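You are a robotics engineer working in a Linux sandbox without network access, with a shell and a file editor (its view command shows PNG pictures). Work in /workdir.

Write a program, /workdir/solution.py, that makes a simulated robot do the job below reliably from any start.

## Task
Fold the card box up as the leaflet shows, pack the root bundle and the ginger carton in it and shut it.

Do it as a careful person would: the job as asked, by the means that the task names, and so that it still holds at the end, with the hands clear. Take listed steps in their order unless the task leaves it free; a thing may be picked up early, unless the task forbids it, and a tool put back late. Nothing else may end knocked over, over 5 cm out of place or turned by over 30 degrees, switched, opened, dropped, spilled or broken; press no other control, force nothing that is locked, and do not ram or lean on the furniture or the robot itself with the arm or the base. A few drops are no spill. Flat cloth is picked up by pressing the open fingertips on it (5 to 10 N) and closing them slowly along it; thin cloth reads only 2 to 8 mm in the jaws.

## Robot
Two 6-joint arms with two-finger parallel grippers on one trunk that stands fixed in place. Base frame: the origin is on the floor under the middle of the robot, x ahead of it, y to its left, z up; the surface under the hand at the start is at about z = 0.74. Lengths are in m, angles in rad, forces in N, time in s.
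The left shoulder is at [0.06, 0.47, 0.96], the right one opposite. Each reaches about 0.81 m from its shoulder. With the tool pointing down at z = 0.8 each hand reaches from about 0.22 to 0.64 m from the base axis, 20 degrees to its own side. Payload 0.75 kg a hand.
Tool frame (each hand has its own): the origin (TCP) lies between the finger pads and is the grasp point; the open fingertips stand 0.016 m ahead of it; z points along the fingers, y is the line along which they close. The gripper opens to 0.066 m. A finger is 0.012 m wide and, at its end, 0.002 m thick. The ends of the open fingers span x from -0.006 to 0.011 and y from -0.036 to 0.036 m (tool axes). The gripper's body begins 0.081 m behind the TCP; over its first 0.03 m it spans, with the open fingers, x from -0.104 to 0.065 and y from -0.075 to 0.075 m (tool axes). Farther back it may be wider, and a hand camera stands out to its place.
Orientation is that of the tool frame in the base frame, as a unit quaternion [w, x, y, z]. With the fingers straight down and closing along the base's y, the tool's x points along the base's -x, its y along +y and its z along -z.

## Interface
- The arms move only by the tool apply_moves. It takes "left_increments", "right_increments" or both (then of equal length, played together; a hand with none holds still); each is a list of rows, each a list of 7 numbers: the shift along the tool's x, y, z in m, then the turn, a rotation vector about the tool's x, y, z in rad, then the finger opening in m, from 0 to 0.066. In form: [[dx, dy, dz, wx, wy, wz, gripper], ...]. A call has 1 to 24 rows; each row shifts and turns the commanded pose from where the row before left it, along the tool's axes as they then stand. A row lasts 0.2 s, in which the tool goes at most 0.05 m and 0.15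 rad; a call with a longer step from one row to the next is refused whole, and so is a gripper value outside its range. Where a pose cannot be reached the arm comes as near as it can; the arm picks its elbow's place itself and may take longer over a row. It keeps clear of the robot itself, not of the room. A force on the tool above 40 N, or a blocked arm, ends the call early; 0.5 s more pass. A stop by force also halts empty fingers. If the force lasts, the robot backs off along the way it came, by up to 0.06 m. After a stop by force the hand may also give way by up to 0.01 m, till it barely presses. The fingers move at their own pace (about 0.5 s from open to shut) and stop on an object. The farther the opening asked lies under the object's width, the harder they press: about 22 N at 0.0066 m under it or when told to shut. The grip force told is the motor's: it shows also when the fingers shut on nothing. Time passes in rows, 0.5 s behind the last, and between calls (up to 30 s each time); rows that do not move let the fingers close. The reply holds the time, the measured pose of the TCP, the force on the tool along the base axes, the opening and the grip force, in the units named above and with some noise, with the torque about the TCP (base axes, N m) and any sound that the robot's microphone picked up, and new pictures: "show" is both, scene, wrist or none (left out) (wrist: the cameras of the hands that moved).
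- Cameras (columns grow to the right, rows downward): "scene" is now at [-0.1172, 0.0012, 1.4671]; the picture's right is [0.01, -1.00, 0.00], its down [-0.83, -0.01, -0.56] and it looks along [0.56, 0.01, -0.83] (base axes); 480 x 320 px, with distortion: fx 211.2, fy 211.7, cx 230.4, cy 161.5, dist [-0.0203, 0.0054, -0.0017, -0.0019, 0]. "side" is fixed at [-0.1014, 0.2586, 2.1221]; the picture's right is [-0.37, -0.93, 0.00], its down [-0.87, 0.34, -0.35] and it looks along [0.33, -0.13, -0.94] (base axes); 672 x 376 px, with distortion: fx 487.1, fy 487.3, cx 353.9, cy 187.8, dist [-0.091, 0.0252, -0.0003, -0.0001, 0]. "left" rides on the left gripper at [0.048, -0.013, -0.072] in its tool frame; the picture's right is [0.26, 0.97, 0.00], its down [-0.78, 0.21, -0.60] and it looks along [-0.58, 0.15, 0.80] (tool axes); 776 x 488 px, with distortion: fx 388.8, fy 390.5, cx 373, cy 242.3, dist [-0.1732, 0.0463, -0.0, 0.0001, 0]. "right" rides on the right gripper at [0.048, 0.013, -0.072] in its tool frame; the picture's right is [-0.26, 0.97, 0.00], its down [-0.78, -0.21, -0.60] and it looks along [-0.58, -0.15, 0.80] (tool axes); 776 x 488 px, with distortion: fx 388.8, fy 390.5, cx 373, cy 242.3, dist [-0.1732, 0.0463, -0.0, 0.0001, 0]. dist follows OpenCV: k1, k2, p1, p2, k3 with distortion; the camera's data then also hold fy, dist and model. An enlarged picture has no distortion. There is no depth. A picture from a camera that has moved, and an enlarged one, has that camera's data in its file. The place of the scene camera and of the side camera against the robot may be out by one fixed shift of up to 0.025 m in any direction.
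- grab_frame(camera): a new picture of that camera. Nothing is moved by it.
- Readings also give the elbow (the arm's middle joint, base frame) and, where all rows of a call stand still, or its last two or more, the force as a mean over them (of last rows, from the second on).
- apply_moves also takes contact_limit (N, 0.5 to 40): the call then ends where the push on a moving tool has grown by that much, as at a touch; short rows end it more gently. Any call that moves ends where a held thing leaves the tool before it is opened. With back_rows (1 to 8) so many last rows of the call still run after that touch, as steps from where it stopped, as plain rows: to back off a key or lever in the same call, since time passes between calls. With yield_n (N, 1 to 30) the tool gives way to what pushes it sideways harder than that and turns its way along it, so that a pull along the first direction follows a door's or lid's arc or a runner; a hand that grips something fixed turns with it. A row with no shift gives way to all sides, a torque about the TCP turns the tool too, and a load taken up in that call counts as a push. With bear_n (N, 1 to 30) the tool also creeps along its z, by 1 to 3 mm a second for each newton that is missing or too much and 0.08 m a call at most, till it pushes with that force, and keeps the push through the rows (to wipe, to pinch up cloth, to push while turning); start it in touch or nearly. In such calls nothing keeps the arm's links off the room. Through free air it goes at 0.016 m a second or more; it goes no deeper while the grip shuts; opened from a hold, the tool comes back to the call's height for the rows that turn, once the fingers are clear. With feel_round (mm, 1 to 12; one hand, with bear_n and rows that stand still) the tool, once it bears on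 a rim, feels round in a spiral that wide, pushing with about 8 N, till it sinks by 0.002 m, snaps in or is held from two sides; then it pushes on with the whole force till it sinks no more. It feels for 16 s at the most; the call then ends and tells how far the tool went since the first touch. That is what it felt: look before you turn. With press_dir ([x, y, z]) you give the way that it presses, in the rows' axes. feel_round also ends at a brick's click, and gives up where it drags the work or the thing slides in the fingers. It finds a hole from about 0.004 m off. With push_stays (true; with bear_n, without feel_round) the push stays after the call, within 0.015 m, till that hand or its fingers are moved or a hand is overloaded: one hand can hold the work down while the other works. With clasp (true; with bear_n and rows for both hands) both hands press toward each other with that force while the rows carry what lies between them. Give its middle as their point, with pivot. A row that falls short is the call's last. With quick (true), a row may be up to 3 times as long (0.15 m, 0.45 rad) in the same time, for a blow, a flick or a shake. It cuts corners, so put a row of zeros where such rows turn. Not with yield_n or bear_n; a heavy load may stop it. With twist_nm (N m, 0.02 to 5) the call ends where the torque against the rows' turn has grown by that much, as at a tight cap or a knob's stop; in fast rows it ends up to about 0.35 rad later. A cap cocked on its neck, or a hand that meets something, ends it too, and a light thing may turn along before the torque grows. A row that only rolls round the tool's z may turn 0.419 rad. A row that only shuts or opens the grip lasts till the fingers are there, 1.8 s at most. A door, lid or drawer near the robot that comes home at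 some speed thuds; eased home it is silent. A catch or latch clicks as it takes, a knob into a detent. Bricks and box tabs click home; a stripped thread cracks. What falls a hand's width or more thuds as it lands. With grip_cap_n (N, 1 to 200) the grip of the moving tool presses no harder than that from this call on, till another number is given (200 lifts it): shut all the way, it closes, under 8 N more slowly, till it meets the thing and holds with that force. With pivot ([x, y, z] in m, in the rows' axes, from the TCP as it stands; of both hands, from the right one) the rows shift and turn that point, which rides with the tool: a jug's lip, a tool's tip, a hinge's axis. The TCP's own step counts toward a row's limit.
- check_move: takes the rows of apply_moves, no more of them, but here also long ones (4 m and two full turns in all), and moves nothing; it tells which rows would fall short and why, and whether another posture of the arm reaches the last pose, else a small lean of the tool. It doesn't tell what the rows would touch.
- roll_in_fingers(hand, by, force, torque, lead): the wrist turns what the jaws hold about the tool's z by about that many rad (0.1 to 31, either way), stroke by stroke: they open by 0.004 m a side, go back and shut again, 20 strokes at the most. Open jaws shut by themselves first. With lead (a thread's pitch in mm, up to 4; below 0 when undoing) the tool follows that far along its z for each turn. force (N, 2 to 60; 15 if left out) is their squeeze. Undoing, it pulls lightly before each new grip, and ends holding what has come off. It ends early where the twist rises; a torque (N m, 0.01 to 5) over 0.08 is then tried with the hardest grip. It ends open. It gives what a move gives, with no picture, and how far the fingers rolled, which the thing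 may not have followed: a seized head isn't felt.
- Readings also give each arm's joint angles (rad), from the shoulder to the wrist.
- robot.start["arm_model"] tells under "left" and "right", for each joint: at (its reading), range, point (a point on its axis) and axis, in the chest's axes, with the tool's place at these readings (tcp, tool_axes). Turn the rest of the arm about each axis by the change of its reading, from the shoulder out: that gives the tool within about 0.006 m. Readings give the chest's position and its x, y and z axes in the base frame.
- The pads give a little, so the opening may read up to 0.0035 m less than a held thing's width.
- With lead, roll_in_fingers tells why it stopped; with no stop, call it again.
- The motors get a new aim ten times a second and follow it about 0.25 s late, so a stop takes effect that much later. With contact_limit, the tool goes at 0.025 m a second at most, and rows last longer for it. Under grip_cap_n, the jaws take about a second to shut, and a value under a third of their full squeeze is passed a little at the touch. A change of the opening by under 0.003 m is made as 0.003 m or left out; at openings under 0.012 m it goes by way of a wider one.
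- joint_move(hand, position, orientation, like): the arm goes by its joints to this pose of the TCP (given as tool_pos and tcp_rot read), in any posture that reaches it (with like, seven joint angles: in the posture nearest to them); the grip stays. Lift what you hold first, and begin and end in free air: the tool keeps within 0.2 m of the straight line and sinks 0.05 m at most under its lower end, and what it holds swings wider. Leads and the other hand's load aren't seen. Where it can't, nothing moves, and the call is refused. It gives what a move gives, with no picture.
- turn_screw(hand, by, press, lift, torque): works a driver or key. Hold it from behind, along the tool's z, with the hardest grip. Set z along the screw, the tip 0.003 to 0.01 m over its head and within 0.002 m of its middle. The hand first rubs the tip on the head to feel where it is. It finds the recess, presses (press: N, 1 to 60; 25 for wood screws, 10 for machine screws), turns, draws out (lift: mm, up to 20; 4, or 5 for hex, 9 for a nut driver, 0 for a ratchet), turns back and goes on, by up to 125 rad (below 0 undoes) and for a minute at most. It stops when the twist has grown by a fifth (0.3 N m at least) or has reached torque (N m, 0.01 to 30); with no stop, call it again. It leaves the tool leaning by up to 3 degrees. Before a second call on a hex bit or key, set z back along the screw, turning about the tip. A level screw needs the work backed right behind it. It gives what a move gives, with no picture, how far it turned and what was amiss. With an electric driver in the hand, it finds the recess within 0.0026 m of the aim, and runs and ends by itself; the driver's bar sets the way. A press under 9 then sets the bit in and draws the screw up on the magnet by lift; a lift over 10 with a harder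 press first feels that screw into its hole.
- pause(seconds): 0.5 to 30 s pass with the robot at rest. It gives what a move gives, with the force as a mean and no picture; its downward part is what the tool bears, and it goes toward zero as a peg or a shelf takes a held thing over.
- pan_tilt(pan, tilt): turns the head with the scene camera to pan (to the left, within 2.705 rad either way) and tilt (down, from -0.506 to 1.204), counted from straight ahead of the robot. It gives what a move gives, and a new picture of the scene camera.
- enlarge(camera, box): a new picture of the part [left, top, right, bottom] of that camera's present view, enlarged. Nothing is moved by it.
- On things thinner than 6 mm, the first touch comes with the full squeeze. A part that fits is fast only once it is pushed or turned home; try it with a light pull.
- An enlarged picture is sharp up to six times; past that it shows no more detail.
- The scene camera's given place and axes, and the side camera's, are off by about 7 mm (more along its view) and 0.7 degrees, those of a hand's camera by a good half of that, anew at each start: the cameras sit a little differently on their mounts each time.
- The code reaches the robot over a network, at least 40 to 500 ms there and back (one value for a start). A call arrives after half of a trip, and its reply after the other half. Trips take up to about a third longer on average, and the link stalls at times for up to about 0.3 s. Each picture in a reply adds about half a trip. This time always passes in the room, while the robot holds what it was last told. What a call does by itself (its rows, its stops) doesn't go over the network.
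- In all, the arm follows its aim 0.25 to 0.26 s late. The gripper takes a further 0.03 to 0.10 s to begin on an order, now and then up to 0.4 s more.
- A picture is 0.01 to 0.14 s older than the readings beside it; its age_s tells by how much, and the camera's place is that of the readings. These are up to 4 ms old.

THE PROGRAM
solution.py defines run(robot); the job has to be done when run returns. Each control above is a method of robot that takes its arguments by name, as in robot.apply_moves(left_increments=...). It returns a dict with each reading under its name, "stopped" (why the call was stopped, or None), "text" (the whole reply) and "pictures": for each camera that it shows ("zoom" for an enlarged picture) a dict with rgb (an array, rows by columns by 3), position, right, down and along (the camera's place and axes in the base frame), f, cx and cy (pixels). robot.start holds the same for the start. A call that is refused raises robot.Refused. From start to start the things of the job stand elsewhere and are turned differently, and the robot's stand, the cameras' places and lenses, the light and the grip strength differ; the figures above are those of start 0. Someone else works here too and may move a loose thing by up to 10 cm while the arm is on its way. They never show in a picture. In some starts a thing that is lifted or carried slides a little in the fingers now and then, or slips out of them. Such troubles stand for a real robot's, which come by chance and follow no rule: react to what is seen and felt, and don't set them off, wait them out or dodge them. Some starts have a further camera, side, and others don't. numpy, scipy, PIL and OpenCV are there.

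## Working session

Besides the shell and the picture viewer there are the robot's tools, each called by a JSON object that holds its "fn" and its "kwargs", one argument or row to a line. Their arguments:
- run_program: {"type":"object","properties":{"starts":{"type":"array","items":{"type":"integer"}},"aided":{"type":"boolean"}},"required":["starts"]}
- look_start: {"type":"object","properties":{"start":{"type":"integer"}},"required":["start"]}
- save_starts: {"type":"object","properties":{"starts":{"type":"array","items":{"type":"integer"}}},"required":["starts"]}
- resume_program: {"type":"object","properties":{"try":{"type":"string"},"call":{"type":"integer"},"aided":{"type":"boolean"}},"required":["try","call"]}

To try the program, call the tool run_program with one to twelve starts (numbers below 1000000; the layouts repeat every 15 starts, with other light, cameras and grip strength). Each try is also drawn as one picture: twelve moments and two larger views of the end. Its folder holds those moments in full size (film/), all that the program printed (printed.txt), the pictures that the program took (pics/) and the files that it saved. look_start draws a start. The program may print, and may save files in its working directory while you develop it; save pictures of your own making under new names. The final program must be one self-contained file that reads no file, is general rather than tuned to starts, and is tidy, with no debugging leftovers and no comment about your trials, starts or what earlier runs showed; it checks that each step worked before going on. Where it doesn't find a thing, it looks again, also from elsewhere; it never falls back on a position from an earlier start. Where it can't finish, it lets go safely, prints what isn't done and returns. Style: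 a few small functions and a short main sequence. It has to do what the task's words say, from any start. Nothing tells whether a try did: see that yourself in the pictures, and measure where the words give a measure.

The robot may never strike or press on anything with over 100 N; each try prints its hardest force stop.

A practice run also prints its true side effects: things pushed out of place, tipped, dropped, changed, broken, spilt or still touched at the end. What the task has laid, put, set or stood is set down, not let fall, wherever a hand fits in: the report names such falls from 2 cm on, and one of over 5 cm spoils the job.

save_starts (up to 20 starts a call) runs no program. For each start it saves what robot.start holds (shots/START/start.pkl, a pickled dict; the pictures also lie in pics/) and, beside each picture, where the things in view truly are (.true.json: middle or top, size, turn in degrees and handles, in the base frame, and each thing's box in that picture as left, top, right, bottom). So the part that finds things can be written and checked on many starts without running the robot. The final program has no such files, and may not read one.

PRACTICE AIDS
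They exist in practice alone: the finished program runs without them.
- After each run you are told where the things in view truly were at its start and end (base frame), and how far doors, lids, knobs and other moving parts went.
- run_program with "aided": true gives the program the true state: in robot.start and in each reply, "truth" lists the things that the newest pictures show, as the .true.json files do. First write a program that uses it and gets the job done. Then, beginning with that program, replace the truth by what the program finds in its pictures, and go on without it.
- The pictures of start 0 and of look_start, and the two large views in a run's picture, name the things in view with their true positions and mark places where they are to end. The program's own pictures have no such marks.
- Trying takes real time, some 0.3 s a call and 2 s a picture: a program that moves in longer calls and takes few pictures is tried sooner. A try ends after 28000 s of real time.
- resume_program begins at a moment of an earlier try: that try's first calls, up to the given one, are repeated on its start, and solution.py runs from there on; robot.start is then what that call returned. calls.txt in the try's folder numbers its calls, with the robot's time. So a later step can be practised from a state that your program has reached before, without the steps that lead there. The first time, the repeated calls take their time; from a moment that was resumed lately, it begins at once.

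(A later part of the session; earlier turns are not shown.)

{"fn": "run_program", "kwargs": {
  "starts": [140,141,142,143,144,145,146,147,148,149,150,151],
  "aided": false
}}

```text
start 140: the program ran to its end; ended at 1131 s after 466 calls; force stops 0; side effects: none; picture: runs/063_start140/film.png
truly, at the start (base frame, m): card box middle [0.347, 0.075, 0.741], turned -6.0 degrees; root bundle middle [0.424, 0.53, 0.751], turned -148.0 degrees; card box inside top [0.348, 0.076, 0.743], turned -6.0 degrees; ginger carton middle [0.361, -0.216, 0.75], turned -127.0 degrees; card box lid flap middle [0.376, 0.36, 0.741], turned to 0.0 degrees (shut 90.0, open 0.0); card box lid middle [0.367, 0.27, 0.741], turned to 0.0 degrees (shut 90.0, open 0.0); card box left lid wing middle [0.277, 0.282, 0.741], turned to 0.0 degrees (shut 90.0, open 0.0); card box right lid wing middle [0.457, 0.264, 0.741], turned to 0.0 degrees (shut 90.0, open 0.0); card box wall top middle [0.335, -0.053, 0.741], turned to -0.0 degrees (shut 90.0, open 0.0); card box front wall middle [0.337, -0.026, 0.741], turned to -0.0 degrees (shut 90.0, open 0.0); card box inner wall middle [0.332, -0.08, 0.741], turned to 0.0 degrees (shut 90.0, open 0.0); card box left front ear middle [0.237, -0.017, 0.741], turned to -0.0 degrees (shut 90.0, open 0.0); card box back wall middle [0.357, 0.175, 0.741], turned to -0.0 degrees (shut 90.0, open 0.0); card box left side middle [0.247, 0.085, 0.741], turned to -0.0 degrees (shut 90.0, open 0.0); card box right front ear middle [0.437, -0.037, 0.741], turned to -0.0 degrees (shut 90.0, open 0.0); card box left back ear middle [0.257, 0.184, 0.741], turned to 0.0 degrees (shut 90.0, open 0.0)
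truly, at the end (base frame, m): card box middle [0.444, 0.005, 0.741], turned 90.0 degrees; root bundle middle [0.437, 0.031, 0.754], turned -1.0 degrees; card box inside top [0.443, 0.005, 0.743], turned 90.0 degrees; ginger carton middle [0.433, -0.031, 0.753], turned 180.0 degrees
truly, parts that move: card box lid flap turns from 90 (shut) to 0 (open) degrees: 0 at the start, 0 to 172 on the way, 103.3 at the end; card box lid turns from 90 (shut) to 0 (open) degrees: 0 at the start, -0.8 to 91.3 on the way, 91.3 at the end; card box left lid wing turns from 90 (shut) to 0 (open) degrees: 0 at the start, -0.1 to 93.9 on the way, 87.7 at the end; card box right lid wing turns from 90 (shut) to 0 (open) degrees: 0 at the start, 0 to 99.8 on the way, 87.8 at the end; card box wall top turns from 90 (shut) to 0 (open) degrees: -0 at the start, -0.3 to 98.8 on the way, 80.7 at the end; card box front wall turns from 90 (shut) to 0 (open) degrees: -0 at the start, -0 to 90.8 on the way, 89.5 at the end; card box inner wall turns from 90 (shut) to 0 (open) degrees: 0 at the start, -0.4 to 109.1 on the way, 98.3 at the end; card box left front ear turns from 90 (shut) to 0 (open) degrees: -0 at the start, -14.2 to 151.5 on the way, 89.6 at the end
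The box is folded, packed and shut.

start 141: the program ran to its end; ended at 1051 s after 441 calls; force stops 0; side effects: none; picture: runs/063_start141/film.png
truly, at the start (base frame, m): card box middle [0.327, 0.07, 0.741], turned -150.0 degrees; root bundle middle [0.342, 0.496, 0.751], turned -3.0 degrees; card box inside top [0.328, 0.068, 0.743], turned -150.0 degrees; ginger carton middle [0.462, -0.283, 0.75], turned 165.0 degrees; card box left front ear middle [0.363, 0.209, 0.741], turned to -0.0 degrees (shut 90.0, open 0.0); card box back wall middle [0.378, -0.017, 0.741], turned to -0.0 degrees (shut 90.0, open 0.0); card box right back ear middle [0.291, -0.067, 0.741], turned to 0.0 degrees (shut 90.0, open 0.0); card box lid middle [0.426, -0.1, 0.741], turned to 0.0 degrees (shut 90.0, open 0.0); card box right lid wing middle [0.349, -0.148, 0.741], turned to 0.0 degrees (shut 90.0, open 0.0); card box front wall middle [0.276, 0.157, 0.741], turned to -0.0 degrees (shut 90.0, open 0.0); card box wall top middle [0.263, 0.18, 0.741], turned to -0.0 degrees (shut 90.0, open 0.0); card box inner wall middle [0.249, 0.204, 0.741], turned to 0.0 degrees (shut 90.0, open 0.0); card box left side middle [0.414, 0.12, 0.741], turned to -0.0 degrees (shut 90.0, open 0.0); card box right side middle [0.24, 0.019, 0.741], turned to -0.0 degrees (shut 90.0, open 0.0); card box left back ear middle [0.464, 0.033, 0.741], turned to 0.0 degrees (shut 90.0, open 0.0); card box left lid wing middle [0.505, -0.057, 0.741], turned to 0.0 degrees (shut 90.0, open 0.0)
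truly, at the end (base frame, m): card box middle [0.44, -0.001, 0.741], turned 91.0 degrees; root bundle middle [0.436, 0.027, 0.754], turned 0.0 degrees; card box inside top [0.438, -0.001, 0.743], turned 91.0 degrees; ginger carton middle [0.43, -0.038, 0.753], turned -180.0 degrees; box leaflet middle [0.643, 0.408, 0.873], turned -93.0 degrees
truly, parts that move: card box left front ear turns from 90 (shut) to 0 (open) degrees: -0 at the start, -16 to 152.1 on the way, 89.6 at the end; card box back wall turns from 90 (shut) to 0 (open) degrees: -0 at the start, -2.1 to 90.5 on the way, 90.3 at the end; card box right back ear turns from 90 (shut) to 0 (open) degrees: 0 at the start, -16.1 to 147.9 on the way, 89.8 at the end; card box lid turns from 90 (shut) to 0 (open) degrees: 0 at the start, -1 to 91.1 on the way, 91.1 at the end; card box right lid wing turns from 90 (shut) to 0 (open) degrees: 0 at the start, 0 to 101.7 on the way, 87.8 at the end; card box front wall turns from 90 (shut) to 0 (open) degrees: -0 at the start, -0.7 to 90.9 on the way, 89.5 at the end; card box wall top turns from 90 (shut) to 0 (open) degrees: -0 at the start, -0 to 99 on the way, 80.9 at the end; card box inner wall turns from 90 (shut) to 0 (open) degrees: 0 at the start, 0 to 108.6 on the way, 98.1 at the end
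The box is folded, packed and shut.

start 142: the program ran to its end; ended at 1209 s after 496 calls; force stops 0; side effects: none; picture: runs/063_start142/film.png
truly, at the start (base frame, m): card box middle [0.378, 0.09, 0.741], turned -145.0 degrees; root bundle middle [0.434, 0.338, 0.751], turned 115.0 degrees; card box inside top [0.379, 0.088, 0.743], turned -145.0 degrees; ginger carton middle [0.381, -0.385, 0.75], turned 174.0 degrees; card box front wall middle [0.32, 0.172, 0.741], turned to -0.0 degrees (shut 90.0, open 0.0); card box wall top middle [0.304, 0.194, 0.741], turned to -0.0 degrees (shut 90.0, open 0.0); card box inner wall middle [0.289, 0.216, 0.741], turned to 0.0 degrees (shut 90.0, open 0.0); card box right front ear middle [0.237, 0.115, 0.741], turned to -0.0 degrees (shut 90.0, open 0.0); card box right side middle [0.296, 0.032, 0.741], turned to -0.0 degrees (shut 90.0, open 0.0); card box left front ear middle [0.401, 0.231, 0.741], turned to -0.0 degrees (shut 90.0, open 0.0); card box left side middle [0.461, 0.148, 0.741], turned to -0.0 degrees (shut 90.0, open 0.0); card box back wall middle [0.437, 0.007, 0.741], turned to -0.0 degrees (shut 90.0, open 0.0); card box right back ear middle [0.354, -0.05, 0.741], turned to 0.0 degrees (shut 90.0, open 0.0); card box left back ear middle [0.518, 0.066, 0.741], turned to 0.0 degrees (shut 90.0, open 0.0); card box right lid wing middle [0.42, -0.125, 0.741], turned to 0.0 degrees (shut 90.0, open 0.0); card box lid middle [0.492, -0.071, 0.741], turned to 0.0 degrees (shut 90.0, open 0.0)
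truly, at the end (base frame, m): card box middle [0.437, 0.001, 0.741], turned 92.0 degrees; root bundle middle [0.433, 0.029, 0.754], turned -179.0 degrees; card box inside top [0.435, 0.001, 0.743], turned 92.0 degrees; ginger carton middle [0.43, -0.035, 0.753], turned -178.0 degrees
truly, parts that move: card box front wall turns from 90 (shut) to 0 (open) degrees: -0 at the start, -0 to 91 on the way, 89.5 at the end; card box wall top turns from 90 (shut) to 0 (open) degrees: -0 at the start, -0 to 98.4 on the way, 81.2 at the end; card box inner wall turns from 90 (shut) to 0 (open) degrees: 0 at the start, 0 to 109.7 on the way, 97.8 at the end; card box right front ear turns from 90 (shut) to 0 (open) degrees: -0 at the start, -14.4 to 151.3 on the way, 89.6 at the end; card box right side turns from 90 (shut) to 0 (open) degrees: -0 at the start, -0 to 141.4 on the way, 89.9 at the end; card box left front ear turns from 90 (shut) to 0 (open) degrees: -0 at the start, -14.1 to 151 on the way, 89.6 at the end; card box left side turns from 90 (shut) to 0 (open) degrees: -0 at the start, -0 to 141.3 on the way, 89.5 at the end; card box back wall turns from 90 (shut) to 0 (open) degrees: -0 at the start, -2.6 to 90.5 on the way, 90.4 at the end
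The side- stands at only 37 degrees.
The box is folded, packed and shut.

start 143: the program ran to its end; ended at 1080 s after 459 calls; force stops 0; side effects: none; picture: runs/063_start143/film.png
truly, at the start (base frame, m): card box middle [0.403, 0.006, 0.741], turned -164.0 degrees; root bundle middle [0.356, 0.323, 0.751], turned -51.0 degrees; card box inside top [0.403, 0.004, 0.743], turned -164.0 degrees; ginger carton middle [0.388, -0.432, 0.75], turned 76.0 degrees; card box lid middle [0.457, -0.183, 0.741], turned to 0.0 degrees (shut 90.0, open 0.0); card box right lid wing middle [0.371, -0.211, 0.741], turned to 0.0 degrees (shut 90.0, open 0.0); card box lid flap middle [0.482, -0.27, 0.741], turned to 0.0 degrees (shut 90.0, open 0.0); card box back wall middle [0.431, -0.091, 0.741], turned to -0.0 degrees (shut 90.0, open 0.0); card box right back ear middle [0.334, -0.118, 0.741], turned to 0.0 degrees (shut 90.0, open 0.0); card box left lid wing middle [0.545, -0.161, 0.741], turned to 0.0 degrees (shut 90.0, open 0.0); card box left back ear middle [0.527, -0.063, 0.741], turned to 0.0 degrees (shut 90.0, open 0.0); card box right side middle [0.306, -0.022, 0.741], turned to -0.0 degrees (shut 90.0, open 0.0); card box right front ear middle [0.278, 0.076, 0.741], turned to -0.0 degrees (shut 90.0, open 0.0); card box front wall middle [0.375, 0.103, 0.741], turned to -0.0 degrees (shut 90.0, open 0.0); card box wall top middle [0.367, 0.129, 0.741], turned to -0.0 degrees (shut 90.0, open 0.0); card box inner wall middle [0.36, 0.155, 0.741], turned to 0.0 degrees (shut 90.0, open 0.0)
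truly, at the end (base frame, m): card box middle [0.444, 0.0, 0.741], turned 90.0 degrees; root bundle middle [0.439, 0.027, 0.754], turned -2.0 degrees; card box inside top [0.443, 0.0, 0.743], turned 90.0 degrees; ginger carton middle [0.441, -0.035, 0.753], turned 1.0 degrees
truly, parts that move: card box lid turns from 90 (shut) to 0 (open) degrees: 0 at the start, -0.7 to 92.7 on the way, 92.7 at the end; card box right lid wing turns from 90 (shut) to 0 (open) degrees: 0 at the start, -0.1 to 104.7 on the way, 87.8 at the end; card box lid flap turns from 90 (shut) to 0 (open) degrees: 0 at the start, 0 to 172 on the way, 103.5 at the end; card box back wall turns from 90 (shut) to 0 (open) degrees: -0 at the start, -1.2 to 90.5 on the way, 90.5 at the end; card box right back ear turns from 90 (shut) to 0 (open) degrees: 0 at the start, -19.7 to 147.5 on the way, 90 at the end; card box left lid wing turns from 90 (shut) to 0 (open) degrees: 0 at the start, 0 to 99.4 on the way, 87.8 at the end; card box left back ear turns from 90 (shut) to 0 (open) degrees: 0 at the start, -8.6 to 150.4 on the way, 90 at the end; card box right side turns from 90 (shut) to 0 (open) degrees: -0 at the start, -0 to 143.1 on the way, 89.5 at the end
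The box is folded, packed and shut.

start 144: the program ran to its end; ended at 1030 s after 464 calls; force stops 0; side effects: none; picture: runs/063_start144/film.png
truly, at the start (base frame, m): card box middle [0.373, -0.105, 0.741], turned -125.0 degrees; root bundle middle [0.403, 0.124, 0.751], turned 165.0 degrees; card box inside top [0.375, -0.106, 0.743], turned -125.0 degrees; ginger carton middle [0.374, -0.375, 0.75], turned -88.0 degrees; card box left front ear middle [0.348, 0.036, 0.741], turned to -0.0 degrees (shut 90.0, open 0.0); card box left side middle [0.432, -0.023, 0.741], turned to -0.0 degrees (shut 90.0, open 0.0); card box wall top middle [0.269, -0.031, 0.741], turned to -0.0 degrees (shut 90.0, open 0.0); card box front wall middle [0.291, -0.047, 0.741], turned to -0.0 degrees (shut 90.0, open 0.0); card box inner wall middle [0.247, -0.015, 0.741], turned to 0.0 degrees (shut 90.0, open 0.0); card box left back ear middle [0.513, -0.082, 0.741], turned to 0.0 degrees (shut 90.0, open 0.0); card box right front ear middle [0.232, -0.128, 0.741], turned to -0.0 degrees (shut 90.0, open 0.0); card box back wall middle [0.456, -0.164, 0.741], turned to -0.0 degrees (shut 90.0, open 0.0); card box right side middle [0.315, -0.188, 0.741], turned to -0.0 degrees (shut 90.0, open 0.0); card box right lid wing middle [0.483, -0.295, 0.741], turned to 0.0 degrees (shut 90.0, open 0.0); card box right back ear middle [0.397, -0.245, 0.741], turned to 0.0 degrees (shut 90.0, open 0.0); card box lid middle [0.533, -0.219, 0.741], turned to 0.0 degrees (shut 90.0, open 0.0)
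truly, at the end (base frame, m): card box middle [0.433, -0.001, 0.741], turned 88.0 degrees; root bundle middle [0.429, 0.027, 0.754], turned 176.0 degrees; card box inside top [0.432, -0.001, 0.743], turned 88.0 degrees; ginger carton middle [0.427, -0.036, 0.753], turned 178.0 degrees
truly, parts that move: card box left front ear turns from 90 (shut) to 0 (open) degrees: -0 at the start, -9.3 to 151.3 on the way, 89.6 at the end; card box left side turns from 90 (shut) to 0 (open) degrees: -0 at the start, -0 to 139 on the way, 89.4 at the end; card box wall top turns from 90 (shut) to 0 (open) degrees: -0 at the start, -0 to 98.6 on the way, 81.6 at the end; card box front wall turns from 90 (shut) to 0 (open) degrees: -0 at the start, -0 to 90.8 on the way, 89.5 at the end; card box inner wall turns from 90 (shut) to 0 (open) degrees: 0 at the start, 0 to 106.6 on the way, 97.4 at the end; card box left back ear turns from 90 (shut) to 0 (open) degrees: 0 at the start, -9.3 to 150.5 on the way, 90 at the end; card box right front ear turns from 90 (shut) to 0 (open) degrees: -0 at the start, -22.5 to 148.3 on the way, 89.6 at the end; card box back wall turns from 90 (shut) to 0 (open) degrees: -0 at the start, -1.9 to 90.5 on the way, 90.5 at the end
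The box is folded, packed and shut.

start 145: the program ran to its end; ended at 1055 s after 460 calls; force stops 0; side effects: none; picture: runs/063_start145/film.png
truly, at the start (base frame, m): card box middle [0.457, -0.029, 0.741], turned -163.0 degrees; root bundle middle [0.342, 0.324, 0.751], turned 21.0 degrees; card box inside top [0.457, -0.031, 0.743], turned -163.0 degrees; ginger carton middle [0.592, -0.373, 0.75], turned 58.0 degrees; card box inner wall middle [0.411, 0.119, 0.741], turned to 0.0 degrees (shut 90.0, open 0.0); card box wall top middle [0.419, 0.093, 0.741], turned to -0.0 degrees (shut 90.0, open 0.0); card box front wall middle [0.427, 0.067, 0.741], turned to -0.0 degrees (shut 90.0, open 0.0); card box right front ear middle [0.33, 0.038, 0.741], turned to -0.0 degrees (shut 90.0, open 0.0); card box left front ear middle [0.522, 0.099, 0.741], turned to -0.0 degrees (shut 90.0, open 0.0); card box right side middle [0.361, -0.059, 0.741], turned to -0.0 degrees (shut 90.0, open 0.0); card box left side middle [0.553, 0.001, 0.741], turned to -0.0 degrees (shut 90.0, open 0.0); card box back wall middle [0.487, -0.125, 0.741], turned to -0.0 degrees (shut 90.0, open 0.0); card box right back ear middle [0.391, -0.155, 0.741], turned to 0.0 degrees (shut 90.0, open 0.0); card box left back ear middle [0.583, -0.095, 0.741], turned to 0.0 degrees (shut 90.0, open 0.0); box leaflet middle [0.687, 0.42, 0.873], turned -80.0 degrees
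truly, at the end (base frame, m): card box middle [0.441, -0.001, 0.741], turned 90.0 degrees; root bundle middle [0.437, 0.029, 0.754], turned -2.0 degrees; card box inside top [0.44, -0.001, 0.743], turned 90.0 degrees; ginger carton middle [0.437, -0.035, 0.753], turned 2.0 degrees
truly, parts that move: card box inner wall turns from 90 (shut) to 0 (open) degrees: 0 at the start, 0 to 106 on the way, 97.6 at the end; card box wall top turns from 90 (shut) to 0 (open) degrees: -0 at the start, -0 to 98.5 on the way, 81.5 at the end; card box front wall turns from 90 (shut) to 0 (open) degrees: -0 at the start, -0 to 90.9 on the way, 89.5 at the end; card box right front ear turns from 90 (shut) to 0 (open) degrees: -0 at the start, -18.4 to 149.1 on the way, 89.6 at the end; card box left front ear turns from 90 (shut) to 0 (open) degrees: -0 at the start, -15.6 to 150.8 on the way, 89.6 at the end; card box right side turns from 90 (shut) to 0 (open) degrees: -0 at the start, -0 to 142.7 on the way, 90 at the end; card box left side turns from 90 (shut) to 0 (open) degrees: -0 at the start, -0 to 141.8 on the way, 89.5 at the end; card box back wall turns from 90 (shut) to 0 (open) degrees: -0 at the start, -1.8 to 90.5 on the way, 90.5 at the end
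The box is folded, packed and shut.

start 146: the program ran to its end; ended at 1265 s after 475 calls; force stops 0; side effects: none; picture: runs/063_start146/film.png
truly, at the start (base frame, m): card box middle [0.377, 0.065, 0.741], turned 26.0 degrees; root bundle middle [0.38, 0.434, 0.751], turned -105.0 degrees; card box inside top [0.376, 0.066, 0.743], turned 26.0 degrees; ginger carton middle [0.513, -0.335, 0.75], turned -148.0 degrees; card box left front ear middle [0.331, -0.071, 0.741], turned to -0.0 degrees (shut 90.0, open 0.0); card box wall top middle [0.433, -0.051, 0.741], turned to -0.0 degrees (shut 90.0, open 0.0); card box inner wall middle [0.445, -0.075, 0.741], turned to 0.0 degrees (shut 90.0, open 0.0); card box front wall middle [0.421, -0.026, 0.741], turned to -0.0 degrees (shut 90.0, open 0.0); card box left side middle [0.286, 0.021, 0.741], turned to -0.0 degrees (shut 90.0, open 0.0); card box lid middle [0.292, 0.241, 0.741], turned to 0.0 degrees (shut 90.0, open 0.0); card box right lid wing middle [0.372, 0.283, 0.741], turned to 0.0 degrees (shut 90.0, open 0.0); card box right front ear middle [0.512, 0.016, 0.741], turned to -0.0 degrees (shut 90.0, open 0.0); card box back wall middle [0.333, 0.155, 0.741], turned to -0.0 degrees (shut 90.0, open 0.0); card box right back ear middle [0.424, 0.198, 0.741], turned to 0.0 degrees (shut 90.0, open 0.0); card box left back ear middle [0.243, 0.111, 0.741], turned to 0.0 degrees (shut 90.0, open 0.0); card box lid flap middle [0.252, 0.323, 0.741], turned to 0.0 degrees (shut 90.0, open 0.0)
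truly, at the end (base frame, m): card box middle [0.437, -0.003, 0.741], turned 90.0 degrees; root bundle middle [0.434, 0.025, 0.754], turned 179.0 degrees; card box inside top [0.436, -0.003, 0.743], turned 90.0 degrees; ginger carton middle [0.426, -0.038, 0.753], turned 180.0 degrees; box leaflet middle [0.606, 0.383, 0.873], turned -89.0 degrees
truly, parts that move: card box left front ear turns from 90 (shut) to 0 (open) degrees: -0 at the start, -11.9 to 151.3 on the way, 89.6 at the end; card box wall top turns from 90 (shut) to 0 (open) degrees: -0 at the start, -0 to 98.9 on the way, 80.9 at the end; card box inner wall turns from 90 (shut) to 0 (open) degrees: 0 at the start, 0 to 109.3 on the way, 98.2 at the end; card box front wall turns from 90 (shut) to 0 (open) degrees: -0 at the start, -0 to 91 on the way, 89.5 at the end; card box left side turns from 90 (shut) to 0 (open) degrees: -0 at the start, -0 to 140.2 on the way, 89.5 at the end; card box lid turns from 90 (shut) to 0 (open) degrees: 0 at the start, -1.2 to 92.7 on the way, 92.7 at the end; card box right lid wing turns from 90 (shut) to 0 (open) degrees: 0 at the start, 0 to 98.9 on the way, 87.8 at the end; card box right front ear turns from 90 (shut) to 0 (open) degrees: -0 at the start, -18.7 to 149.1 on the way, 89.6 at the end
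The box is folded, packed and shut.

start 147: the program ran to its end; ended at 1123 s after 438 calls; force stops 0; side effects: none; picture: runs/063_start147/film.png
truly, at the start (base frame, m): card box middle [0.343, -0.003, 0.741], turned -110.0 degrees; root bundle middle [0.362, 0.239, 0.751], turned -68.0 degrees; card box inside top [0.344, -0.004, 0.743], turned -110.0 degrees; ginger carton middle [0.372, -0.256, 0.75], turned -83.0 degrees; card box left front ear middle [0.282, 0.127, 0.741], turned to -0.0 degrees (shut 90.0, open 0.0); card box front wall middle [0.248, 0.032, 0.741], turned to -0.0 degrees (shut 90.0, open 0.0); card box wall top middle [0.223, 0.042, 0.741], turned to -0.0 degrees (shut 90.0, open 0.0); card box inner wall middle [0.197, 0.051, 0.741], turned to 0.0 degrees (shut 90.0, open 0.0); card box right side middle [0.308, -0.097, 0.741], turned to -0.0 degrees (shut 90.0, open 0.0); card box left side middle [0.378, 0.091, 0.741], turned to -0.0 degrees (shut 90.0, open 0.0); card box right front ear middle [0.212, -0.061, 0.741], turned to -0.0 degrees (shut 90.0, open 0.0); card box right back ear middle [0.402, -0.132, 0.741], turned to 0.0 degrees (shut 90.0, open 0.0); card box left back ear middle [0.472, 0.056, 0.741], turned to 0.0 degrees (shut 90.0, open 0.0); card box back wall middle [0.437, -0.038, 0.741], turned to -0.0 degrees (shut 90.0, open 0.0); card box right lid wing middle [0.498, -0.157, 0.741], turned to 0.0 degrees (shut 90.0, open 0.0); card box lid middle [0.527, -0.072, 0.741], turned to 0.0 degrees (shut 90.0, open 0.0)
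truly, at the end (base frame, m): card box middle [0.44, 0.002, 0.741], turned 90.0 degrees; root bundle middle [0.436, 0.028, 0.754], turned -2.0 degrees; card box inside top [0.438, 0.002, 0.743], turned 90.0 degrees; ginger carton middle [0.433, -0.034, 0.753], turned 180.0 degrees
truly, parts that move: card box left front ear turns from 90 (shut) to 0 (open) degrees: -0 at the start, -17.5 to 148.5 on the way, 89.6 at the end; card box front wall turns from 90 (shut) to 0 (open) degrees: -0 at the start, -1.1 to 90.9 on the way, 89.5 at the end; card box wall top turns from 90 (shut) to 0 (open) degrees: -0 at the start, -0 to 98.7 on the way, 80.3 at the end; card box inner wall turns from 90 (shut) to 0 (open) degrees: 0 at the start, 0 to 109.6 on the way, 98.7 at the end; card box right side turns from 90 (shut) to 0 (open) degrees: -0 at the start, -0 to 140.8 on the way, 89.9 at the end; card box left side turns from 90 (shut) to 0 (open) degrees: -0 at the start, -0 to 142.4 on the way, 89.4 at the end; card box right front ear turns from 90 (shut) to 0 (open) degrees: -0 at the start, -13.2 to 151.5 on the way, 89.6 at the end; card box right back ear turns from 90 (shut) to 0 (open) degrees: 0 at the start, -13.1 to 149 on the way, 89.9 at the end
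The box is folded, packed and shut.

start 148: the program ran to its end; ended at 1134 s after 468 calls; force stops 0; side effects: none; picture: runs/063_start148/film.png
truly, at the start (base frame, m): card box middle [0.285, 0.094, 0.741], turned -97.0 degrees; root bundle middle [0.488, 0.332, 0.751], turned 52.0 degrees; card box inside top [0.287, 0.093, 0.743], turned -97.0 degrees; ginger carton middle [0.369, -0.083, 0.75], turned -7.0 degrees; card box right side middle [0.273, -0.006, 0.741], turned to -0.0 degrees (shut 90.0, open 0.0); box leaflet middle [0.706, 0.438, 0.873], turned -90.0 degrees; card box left back ear middle [0.397, 0.181, 0.741], turned to 0.0 degrees (shut 90.0, open 0.0); card box right back ear middle [0.373, -0.018, 0.741], turned to 0.0 degrees (shut 90.0, open 0.0); card box left lid wing middle [0.494, 0.16, 0.741], turned to 0.0 degrees (shut 90.0, open 0.0); card box back wall middle [0.385, 0.082, 0.741], turned to -0.0 degrees (shut 90.0, open 0.0); card box front wall middle [0.185, 0.106, 0.741], turned to -0.0 degrees (shut 90.0, open 0.0); card box left side middle [0.297, 0.194, 0.741], turned to -0.0 degrees (shut 90.0, open 0.0); card box right lid wing middle [0.472, -0.02, 0.741], turned to 0.0 degrees (shut 90.0, open 0.0); card box lid middle [0.48, 0.07, 0.741], turned to 0.0 degrees (shut 90.0, open 0.0); card box left front ear middle [0.196, 0.206, 0.741], turned to -0.0 degrees (shut 90.0, open 0.0); card box lid flap middle [0.57, 0.059, 0.741], turned to 0.0 degrees (shut 90.0, open 0.0)
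truly, at the end (base frame, m): card box middle [0.432, -0.005, 0.741], turned 92.0 degrees; root bundle middle [0.424, 0.022, 0.754], turned 2.0 degrees; card box inside top [0.43, -0.005, 0.743], turned 92.0 degrees; ginger carton middle [0.423, -0.04, 0.753], turned 2.0 degrees
truly, parts that move: card box right side turns from 90 (shut) to 0 (open) degrees: -0 at the start, -0.2 to 143.6 on the way, 90.1 at the end; card box left back ear turns from 90 (shut) to 0 (open) degrees: 0 at the start, -14.4 to 149.5 on the way, 89.9 at the end; card box right back ear turns from 90 (shut) to 0 (open) degrees: 0 at the start, -20.8 to 147.1 on the way, 89.9 at the end; card box left lid wing turns from 90 (shut) to 0 (open) degrees: 0 at the start, 0 to 100 on the way, 87.8 at the end; card box back wall turns from 90 (shut) to 0 (open) degrees: -0 at the start, -2.5 to 90.5 on the way, 90.4 at the end; card box front wall turns from 90 (shut) to 0 (open) degrees: -0 at the start, -0 to 90.8 on the way, 89.5 at the end; card box left side turns from 90 (shut) to 0 (open) degrees: -0 at the start, -0 to 141.4 on the way, 89.4 at the end; card box right lid wing turns from 90 (shut) to 0 (open) degrees: 0 at the start, 0 to 117.3 on the way, 87.8 at the end
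Trouble: stopped in row 5 (left hand): the held thing left the tool; the commanded pose is now the measured one
The box is folded, packed and shut.

start 149: the program ran to its end; ended at 1110 s after 494 calls; force stops 1, the hardest at 40 N; side effects: none; picture: runs/063_start149/film.png
truly, at the start (base frame, m): card box middle [0.401, 0.038, 0.741], turned 8.0 degrees; root bundle middle [0.316, 0.432, 0.751], turned -160.0 degrees; card box inside top [0.401, 0.039, 0.743], turned 8.0 degrees; ginger carton middle [0.449, -0.339, 0.75], turned -29.0 degrees; card box lid middle [0.374, 0.232, 0.741], turned to 0.0 degrees (shut 90.0, open 0.0); card box back wall middle [0.387, 0.137, 0.741], turned to -0.0 degrees (shut 90.0, open 0.0); card box left lid wing middle [0.284, 0.222, 0.741], turned to 0.0 degrees (shut 90.0, open 0.0); card box left back ear middle [0.288, 0.123, 0.741], turned to 0.0 degrees (shut 90.0, open 0.0); card box right lid wing middle [0.462, 0.248, 0.741], turned to 0.0 degrees (shut 90.0, open 0.0); card box right back ear middle [0.487, 0.151, 0.741], turned to 0.0 degrees (shut 90.0, open 0.0); card box lid flap middle [0.361, 0.322, 0.741], turned to 0.0 degrees (shut 90.0, open 0.0); card box left front ear middle [0.316, -0.078, 0.741], turned to -0.0 degrees (shut 90.0, open 0.0); card box left side middle [0.302, 0.023, 0.741], turned to -0.0 degrees (shut 90.0, open 0.0); card box front wall middle [0.416, -0.062, 0.741], turned to -0.0 degrees (shut 90.0, open 0.0); card box right side middle [0.501, 0.052, 0.741], turned to -0.0 degrees (shut 90.0, open 0.0); card box wall top middle [0.419, -0.089, 0.741], turned to -0.0 degrees (shut 90.0, open 0.0)
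truly, at the end (base frame, m): card box middle [0.437, 0.001, 0.741], turned 90.0 degrees; root bundle middle [0.432, 0.029, 0.754], turned 179.0 degrees; card box inside top [0.435, 0.001, 0.743], turned 90.0 degrees; ginger carton middle [0.427, -0.034, 0.753], turned -1.0 degrees; box leaflet middle [0.6, 0.38, 0.873], turned -81.0 degrees
truly, parts that move: card box lid turns from 90 (shut) to 0 (open) degrees: 0 at the start, -1.3 to 92.7 on the way, 92.7 at the end; card box back wall turns from 90 (shut) to 0 (open) degrees: -0 at the start, -2.4 to 90.5 on the way, 90.5 at the end; card box left lid wing turns from 90 (shut) to 0 (open) degrees: 0 at the start, -0.1 to 104.8 on the way, 87.8 at the end; card box left back ear turns from 90 (shut) to 0 (open) degrees: 0 at the start, -14 to 151.2 on the way, 90 at the end; card box right lid wing turns from 90 (shut) to 0 (open) degrees: 0 at the start, 0 to 106.9 on the way, 87.8 at the end; card box right back ear turns from 90 (shut) to 0 (open) degrees: 0 at the start, -27.9 to 148.8 on the way, 90 at the end; card box lid flap turns from 90 (shut) to 0 (open) degrees: 0 at the start, 0 to 172 on the way, 103.5 at the end; card box left front ear turns from 90 (shut) to 0 (open) degrees: -0 at the start, -14 to 152.2 on the way, 89.6 at the end
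Trouble: stopped in row 11 (left hand): the force on the tool passed its limit at 40 N (the readings are from after the stop); the commanded pose is now the measured one
The side- stands at only 0 degrees.
The box is folded, packed and shut.

start 150: the program ran to its end; ended at 1146 s after 467 calls; force stops 0; side effects: none; picture: runs/063_start150/film.png
truly, at the start (base frame, m): card box middle [0.341, -0.045, 0.741], turned -34.0 degrees; root bundle middle [0.417, 0.337, 0.751], turned -37.0 degrees; card box inside top [0.342, -0.043, 0.743], turned -34.0 degrees; ginger carton middle [0.377, -0.328, 0.75], turned -145.0 degrees; card box front wall middle [0.284, -0.128, 0.741], turned to -0.0 degrees (shut 90.0, open 0.0); card box right front ear middle [0.366, -0.186, 0.741], turned to -0.0 degrees (shut 90.0, open 0.0); card box wall top middle [0.269, -0.151, 0.741], turned to -0.0 degrees (shut 90.0, open 0.0); card box left back ear middle [0.314, 0.095, 0.741], turned to 0.0 degrees (shut 90.0, open 0.0); card box left lid wing middle [0.378, 0.171, 0.741], turned to 0.0 degrees (shut 90.0, open 0.0); card box inner wall middle [0.253, -0.173, 0.741], turned to 0.0 degrees (shut 90.0, open 0.0); card box right side middle [0.424, -0.101, 0.741], turned to -0.0 degrees (shut 90.0, open 0.0); card box back wall middle [0.397, 0.039, 0.741], turned to -0.0 degrees (shut 90.0, open 0.0); card box lid middle [0.451, 0.118, 0.741], turned to 0.0 degrees (shut 90.0, open 0.0); card box left front ear middle [0.2, -0.073, 0.741], turned to -0.0 degrees (shut 90.0, open 0.0); card box left side middle [0.258, 0.012, 0.741], turned to -0.0 degrees (shut 90.0, open 0.0); card box lid flap middle [0.502, 0.193, 0.741], turned to 0.0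 degrees (shut 90.0, open 0.0)
truly, at the end (base frame, m): card box middle [0.446, 0.001, 0.741], turned 91.0 degrees; root bundle middle [0.44, 0.03, 0.754], turned -2.0 degrees; card box inside top [0.444, 0.001, 0.743], turned 91.0 degrees; ginger carton middle [0.435, -0.034, 0.753], turned -179.0 degrees
truly, parts that move: card box front wall turns from 90 (shut) to 0 (open) degrees: -0 at the start, -0 to 90.8 on the way, 89.5 at the end; card box right front ear turns from 90 (shut) to 0 (open) degrees: -0 at the start, -19.8 to 151.2 on the way, 89.6 at the end; card box wall top turns from 90 (shut) to 0 (open) degrees: -0 at the start, -0 to 99 on the way, 81.3 at the end; card box left back ear turns from 90 (shut) to 0 (open) degrees: 0 at the start, -13.6 to 149.2 on the way, 90 at the end; card box left lid wing turns from 90 (shut) to 0 (open) degrees: 0 at the start, 0 to 95.2 on the way, 87.8 at the end; card box inner wall turns from 90 (shut) to 0 (open) degrees: 0 at the start, 0 to 108.3 on the way, 97.8 at the end; card box right side turns from 90 (shut) to 0 (open) degrees: -0 at the start, -0 to 143.2 on the way, 89.7 at the end; card box back wall turns from 90 (shut) to 0 (open) degrees: -0 at the start, -1.5 to 90.5 on the way, 90.5 at the end
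The box is folded, packed and shut.

start 151: the program ran to its end; ended at 1142 s after 462 calls; force stops 0; side effects: none; picture: runs/063_start151/film.png
truly, at the start (base frame, m): card box middle [0.344, -0.172, 0.741], turned -18.0 degrees; root bundle middle [0.353, 0.226, 0.751], turned -121.0 degrees; card box inside top [0.345, -0.171, 0.743], turned -18.0 degrees; ginger carton middle [0.346, -0.404, 0.75], turned 20.0 degrees; card box wall top middle [0.304, -0.294, 0.741], turned to -0.0 degrees (shut 90.0, open 0.0); card box right front ear middle [0.408, -0.301, 0.741], turned to -0.0 degrees (shut 90.0, open 0.0); card box front wall middle [0.313, -0.268, 0.741], turned to -0.0 degrees (shut 90.0, open 0.0); card box inner wall middle [0.296, -0.32, 0.741], turned to 0.0 degrees (shut 90.0, open 0.0); card box right side middle [0.44, -0.204, 0.741], turned to -0.0 degrees (shut 90.0, open 0.0); card box left front ear middle [0.217, -0.238, 0.741], turned to -0.0 degrees (shut 90.0, open 0.0); card box left side middle [0.249, -0.141, 0.741], turned to -0.0 degrees (shut 90.0, open 0.0); card box left lid wing middle [0.321, 0.045, 0.741], turned to 0.0 degrees (shut 90.0, open 0.0); card box left back ear middle [0.28, -0.046, 0.741], turned to 0.0 degrees (shut 90.0, open 0.0); card box right back ear middle [0.471, -0.108, 0.741], turned to 0.0 degrees (shut 90.0, open 0.0); card box back wall middle [0.376, -0.077, 0.741], turned to -0.0 degrees (shut 90.0, open 0.0); card box lid middle [0.405, 0.014, 0.741], turned to 0.0 degrees (shut 90.0, open 0.0)
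truly, at the end (base frame, m): card box middle [0.445, -0.003, 0.741], turned 90.0 degrees; root bundle middle [0.442, 0.025, 0.754], turned -2.0 degrees; card box inside top [0.444, -0.003, 0.743], turned 90.0 degrees; ginger carton middle [0.437, -0.038, 0.753], turned 0.0 degrees
truly, parts that move: card box wall top turns from 90 (shut) to 0 (open) degrees: -0 at the start, -0 to 98.5 on the way, 81.9 at the end; card box right front ear turns from 90 (shut) to 0 (open) degrees: -0 at the start, -15.9 to 150.8 on the way, 89.6 at the end; card box front wall turns from 90 (shut) to 0 (open) degrees: -0 at the start, -0 to 90.8 on the way, 89.5 at the end; card box inner wall turns from 90 (shut) to 0 (open) degrees: 0 at the start, 0 to 109.5 on the way, 97.2 at the end; card box right side turns from 90 (shut) to 0 (open) degrees: -0 at the start, -0 to 141.8 on the way, 89.6 at the end; card box left front ear turns from 90 (shut) to 0 (open) degrees: -0 at the start, -22 to 151.1 on the way, 89.6 at the end; card box left side turns from 90 (shut) to 0 (open) degrees: -0 at the start, -0 to 144 on the way, 89.5 at the end; card box left lid wing turns from 90 (shut) to 0 (open) degrees: 0 at the start, -0.1 to 99 on the way, 87.8 at the end
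The box is folded, packed and shut.
```

```bash
cd /workdir; cp solution.py dev/final_063.txt; cat dev/ends.py; python3 dev/ends.py 063
```

```text
import sys,glob,cv2,numpy as np
ims=[]
for r in sorted(glob.glob('/workdir/runs/%s_*'%sys.argv[1])):
    im=cv2.resize(cv2.imread(sorted(glob.glob(r+'/pics/*zoom.png'))[-1]),(480,320)); cv2.putText(im,r.split('_')[-1],(5,22),0,0.7,(0,255,255),2); ims.append(im)
while len(ims)%4: ims.append(ims[0]*0)
cv2.imwrite('/tmp/m.png',np.vstack([np.hstack(ims[i:i+4]) for i in range(0,len(ims),4)]))
```

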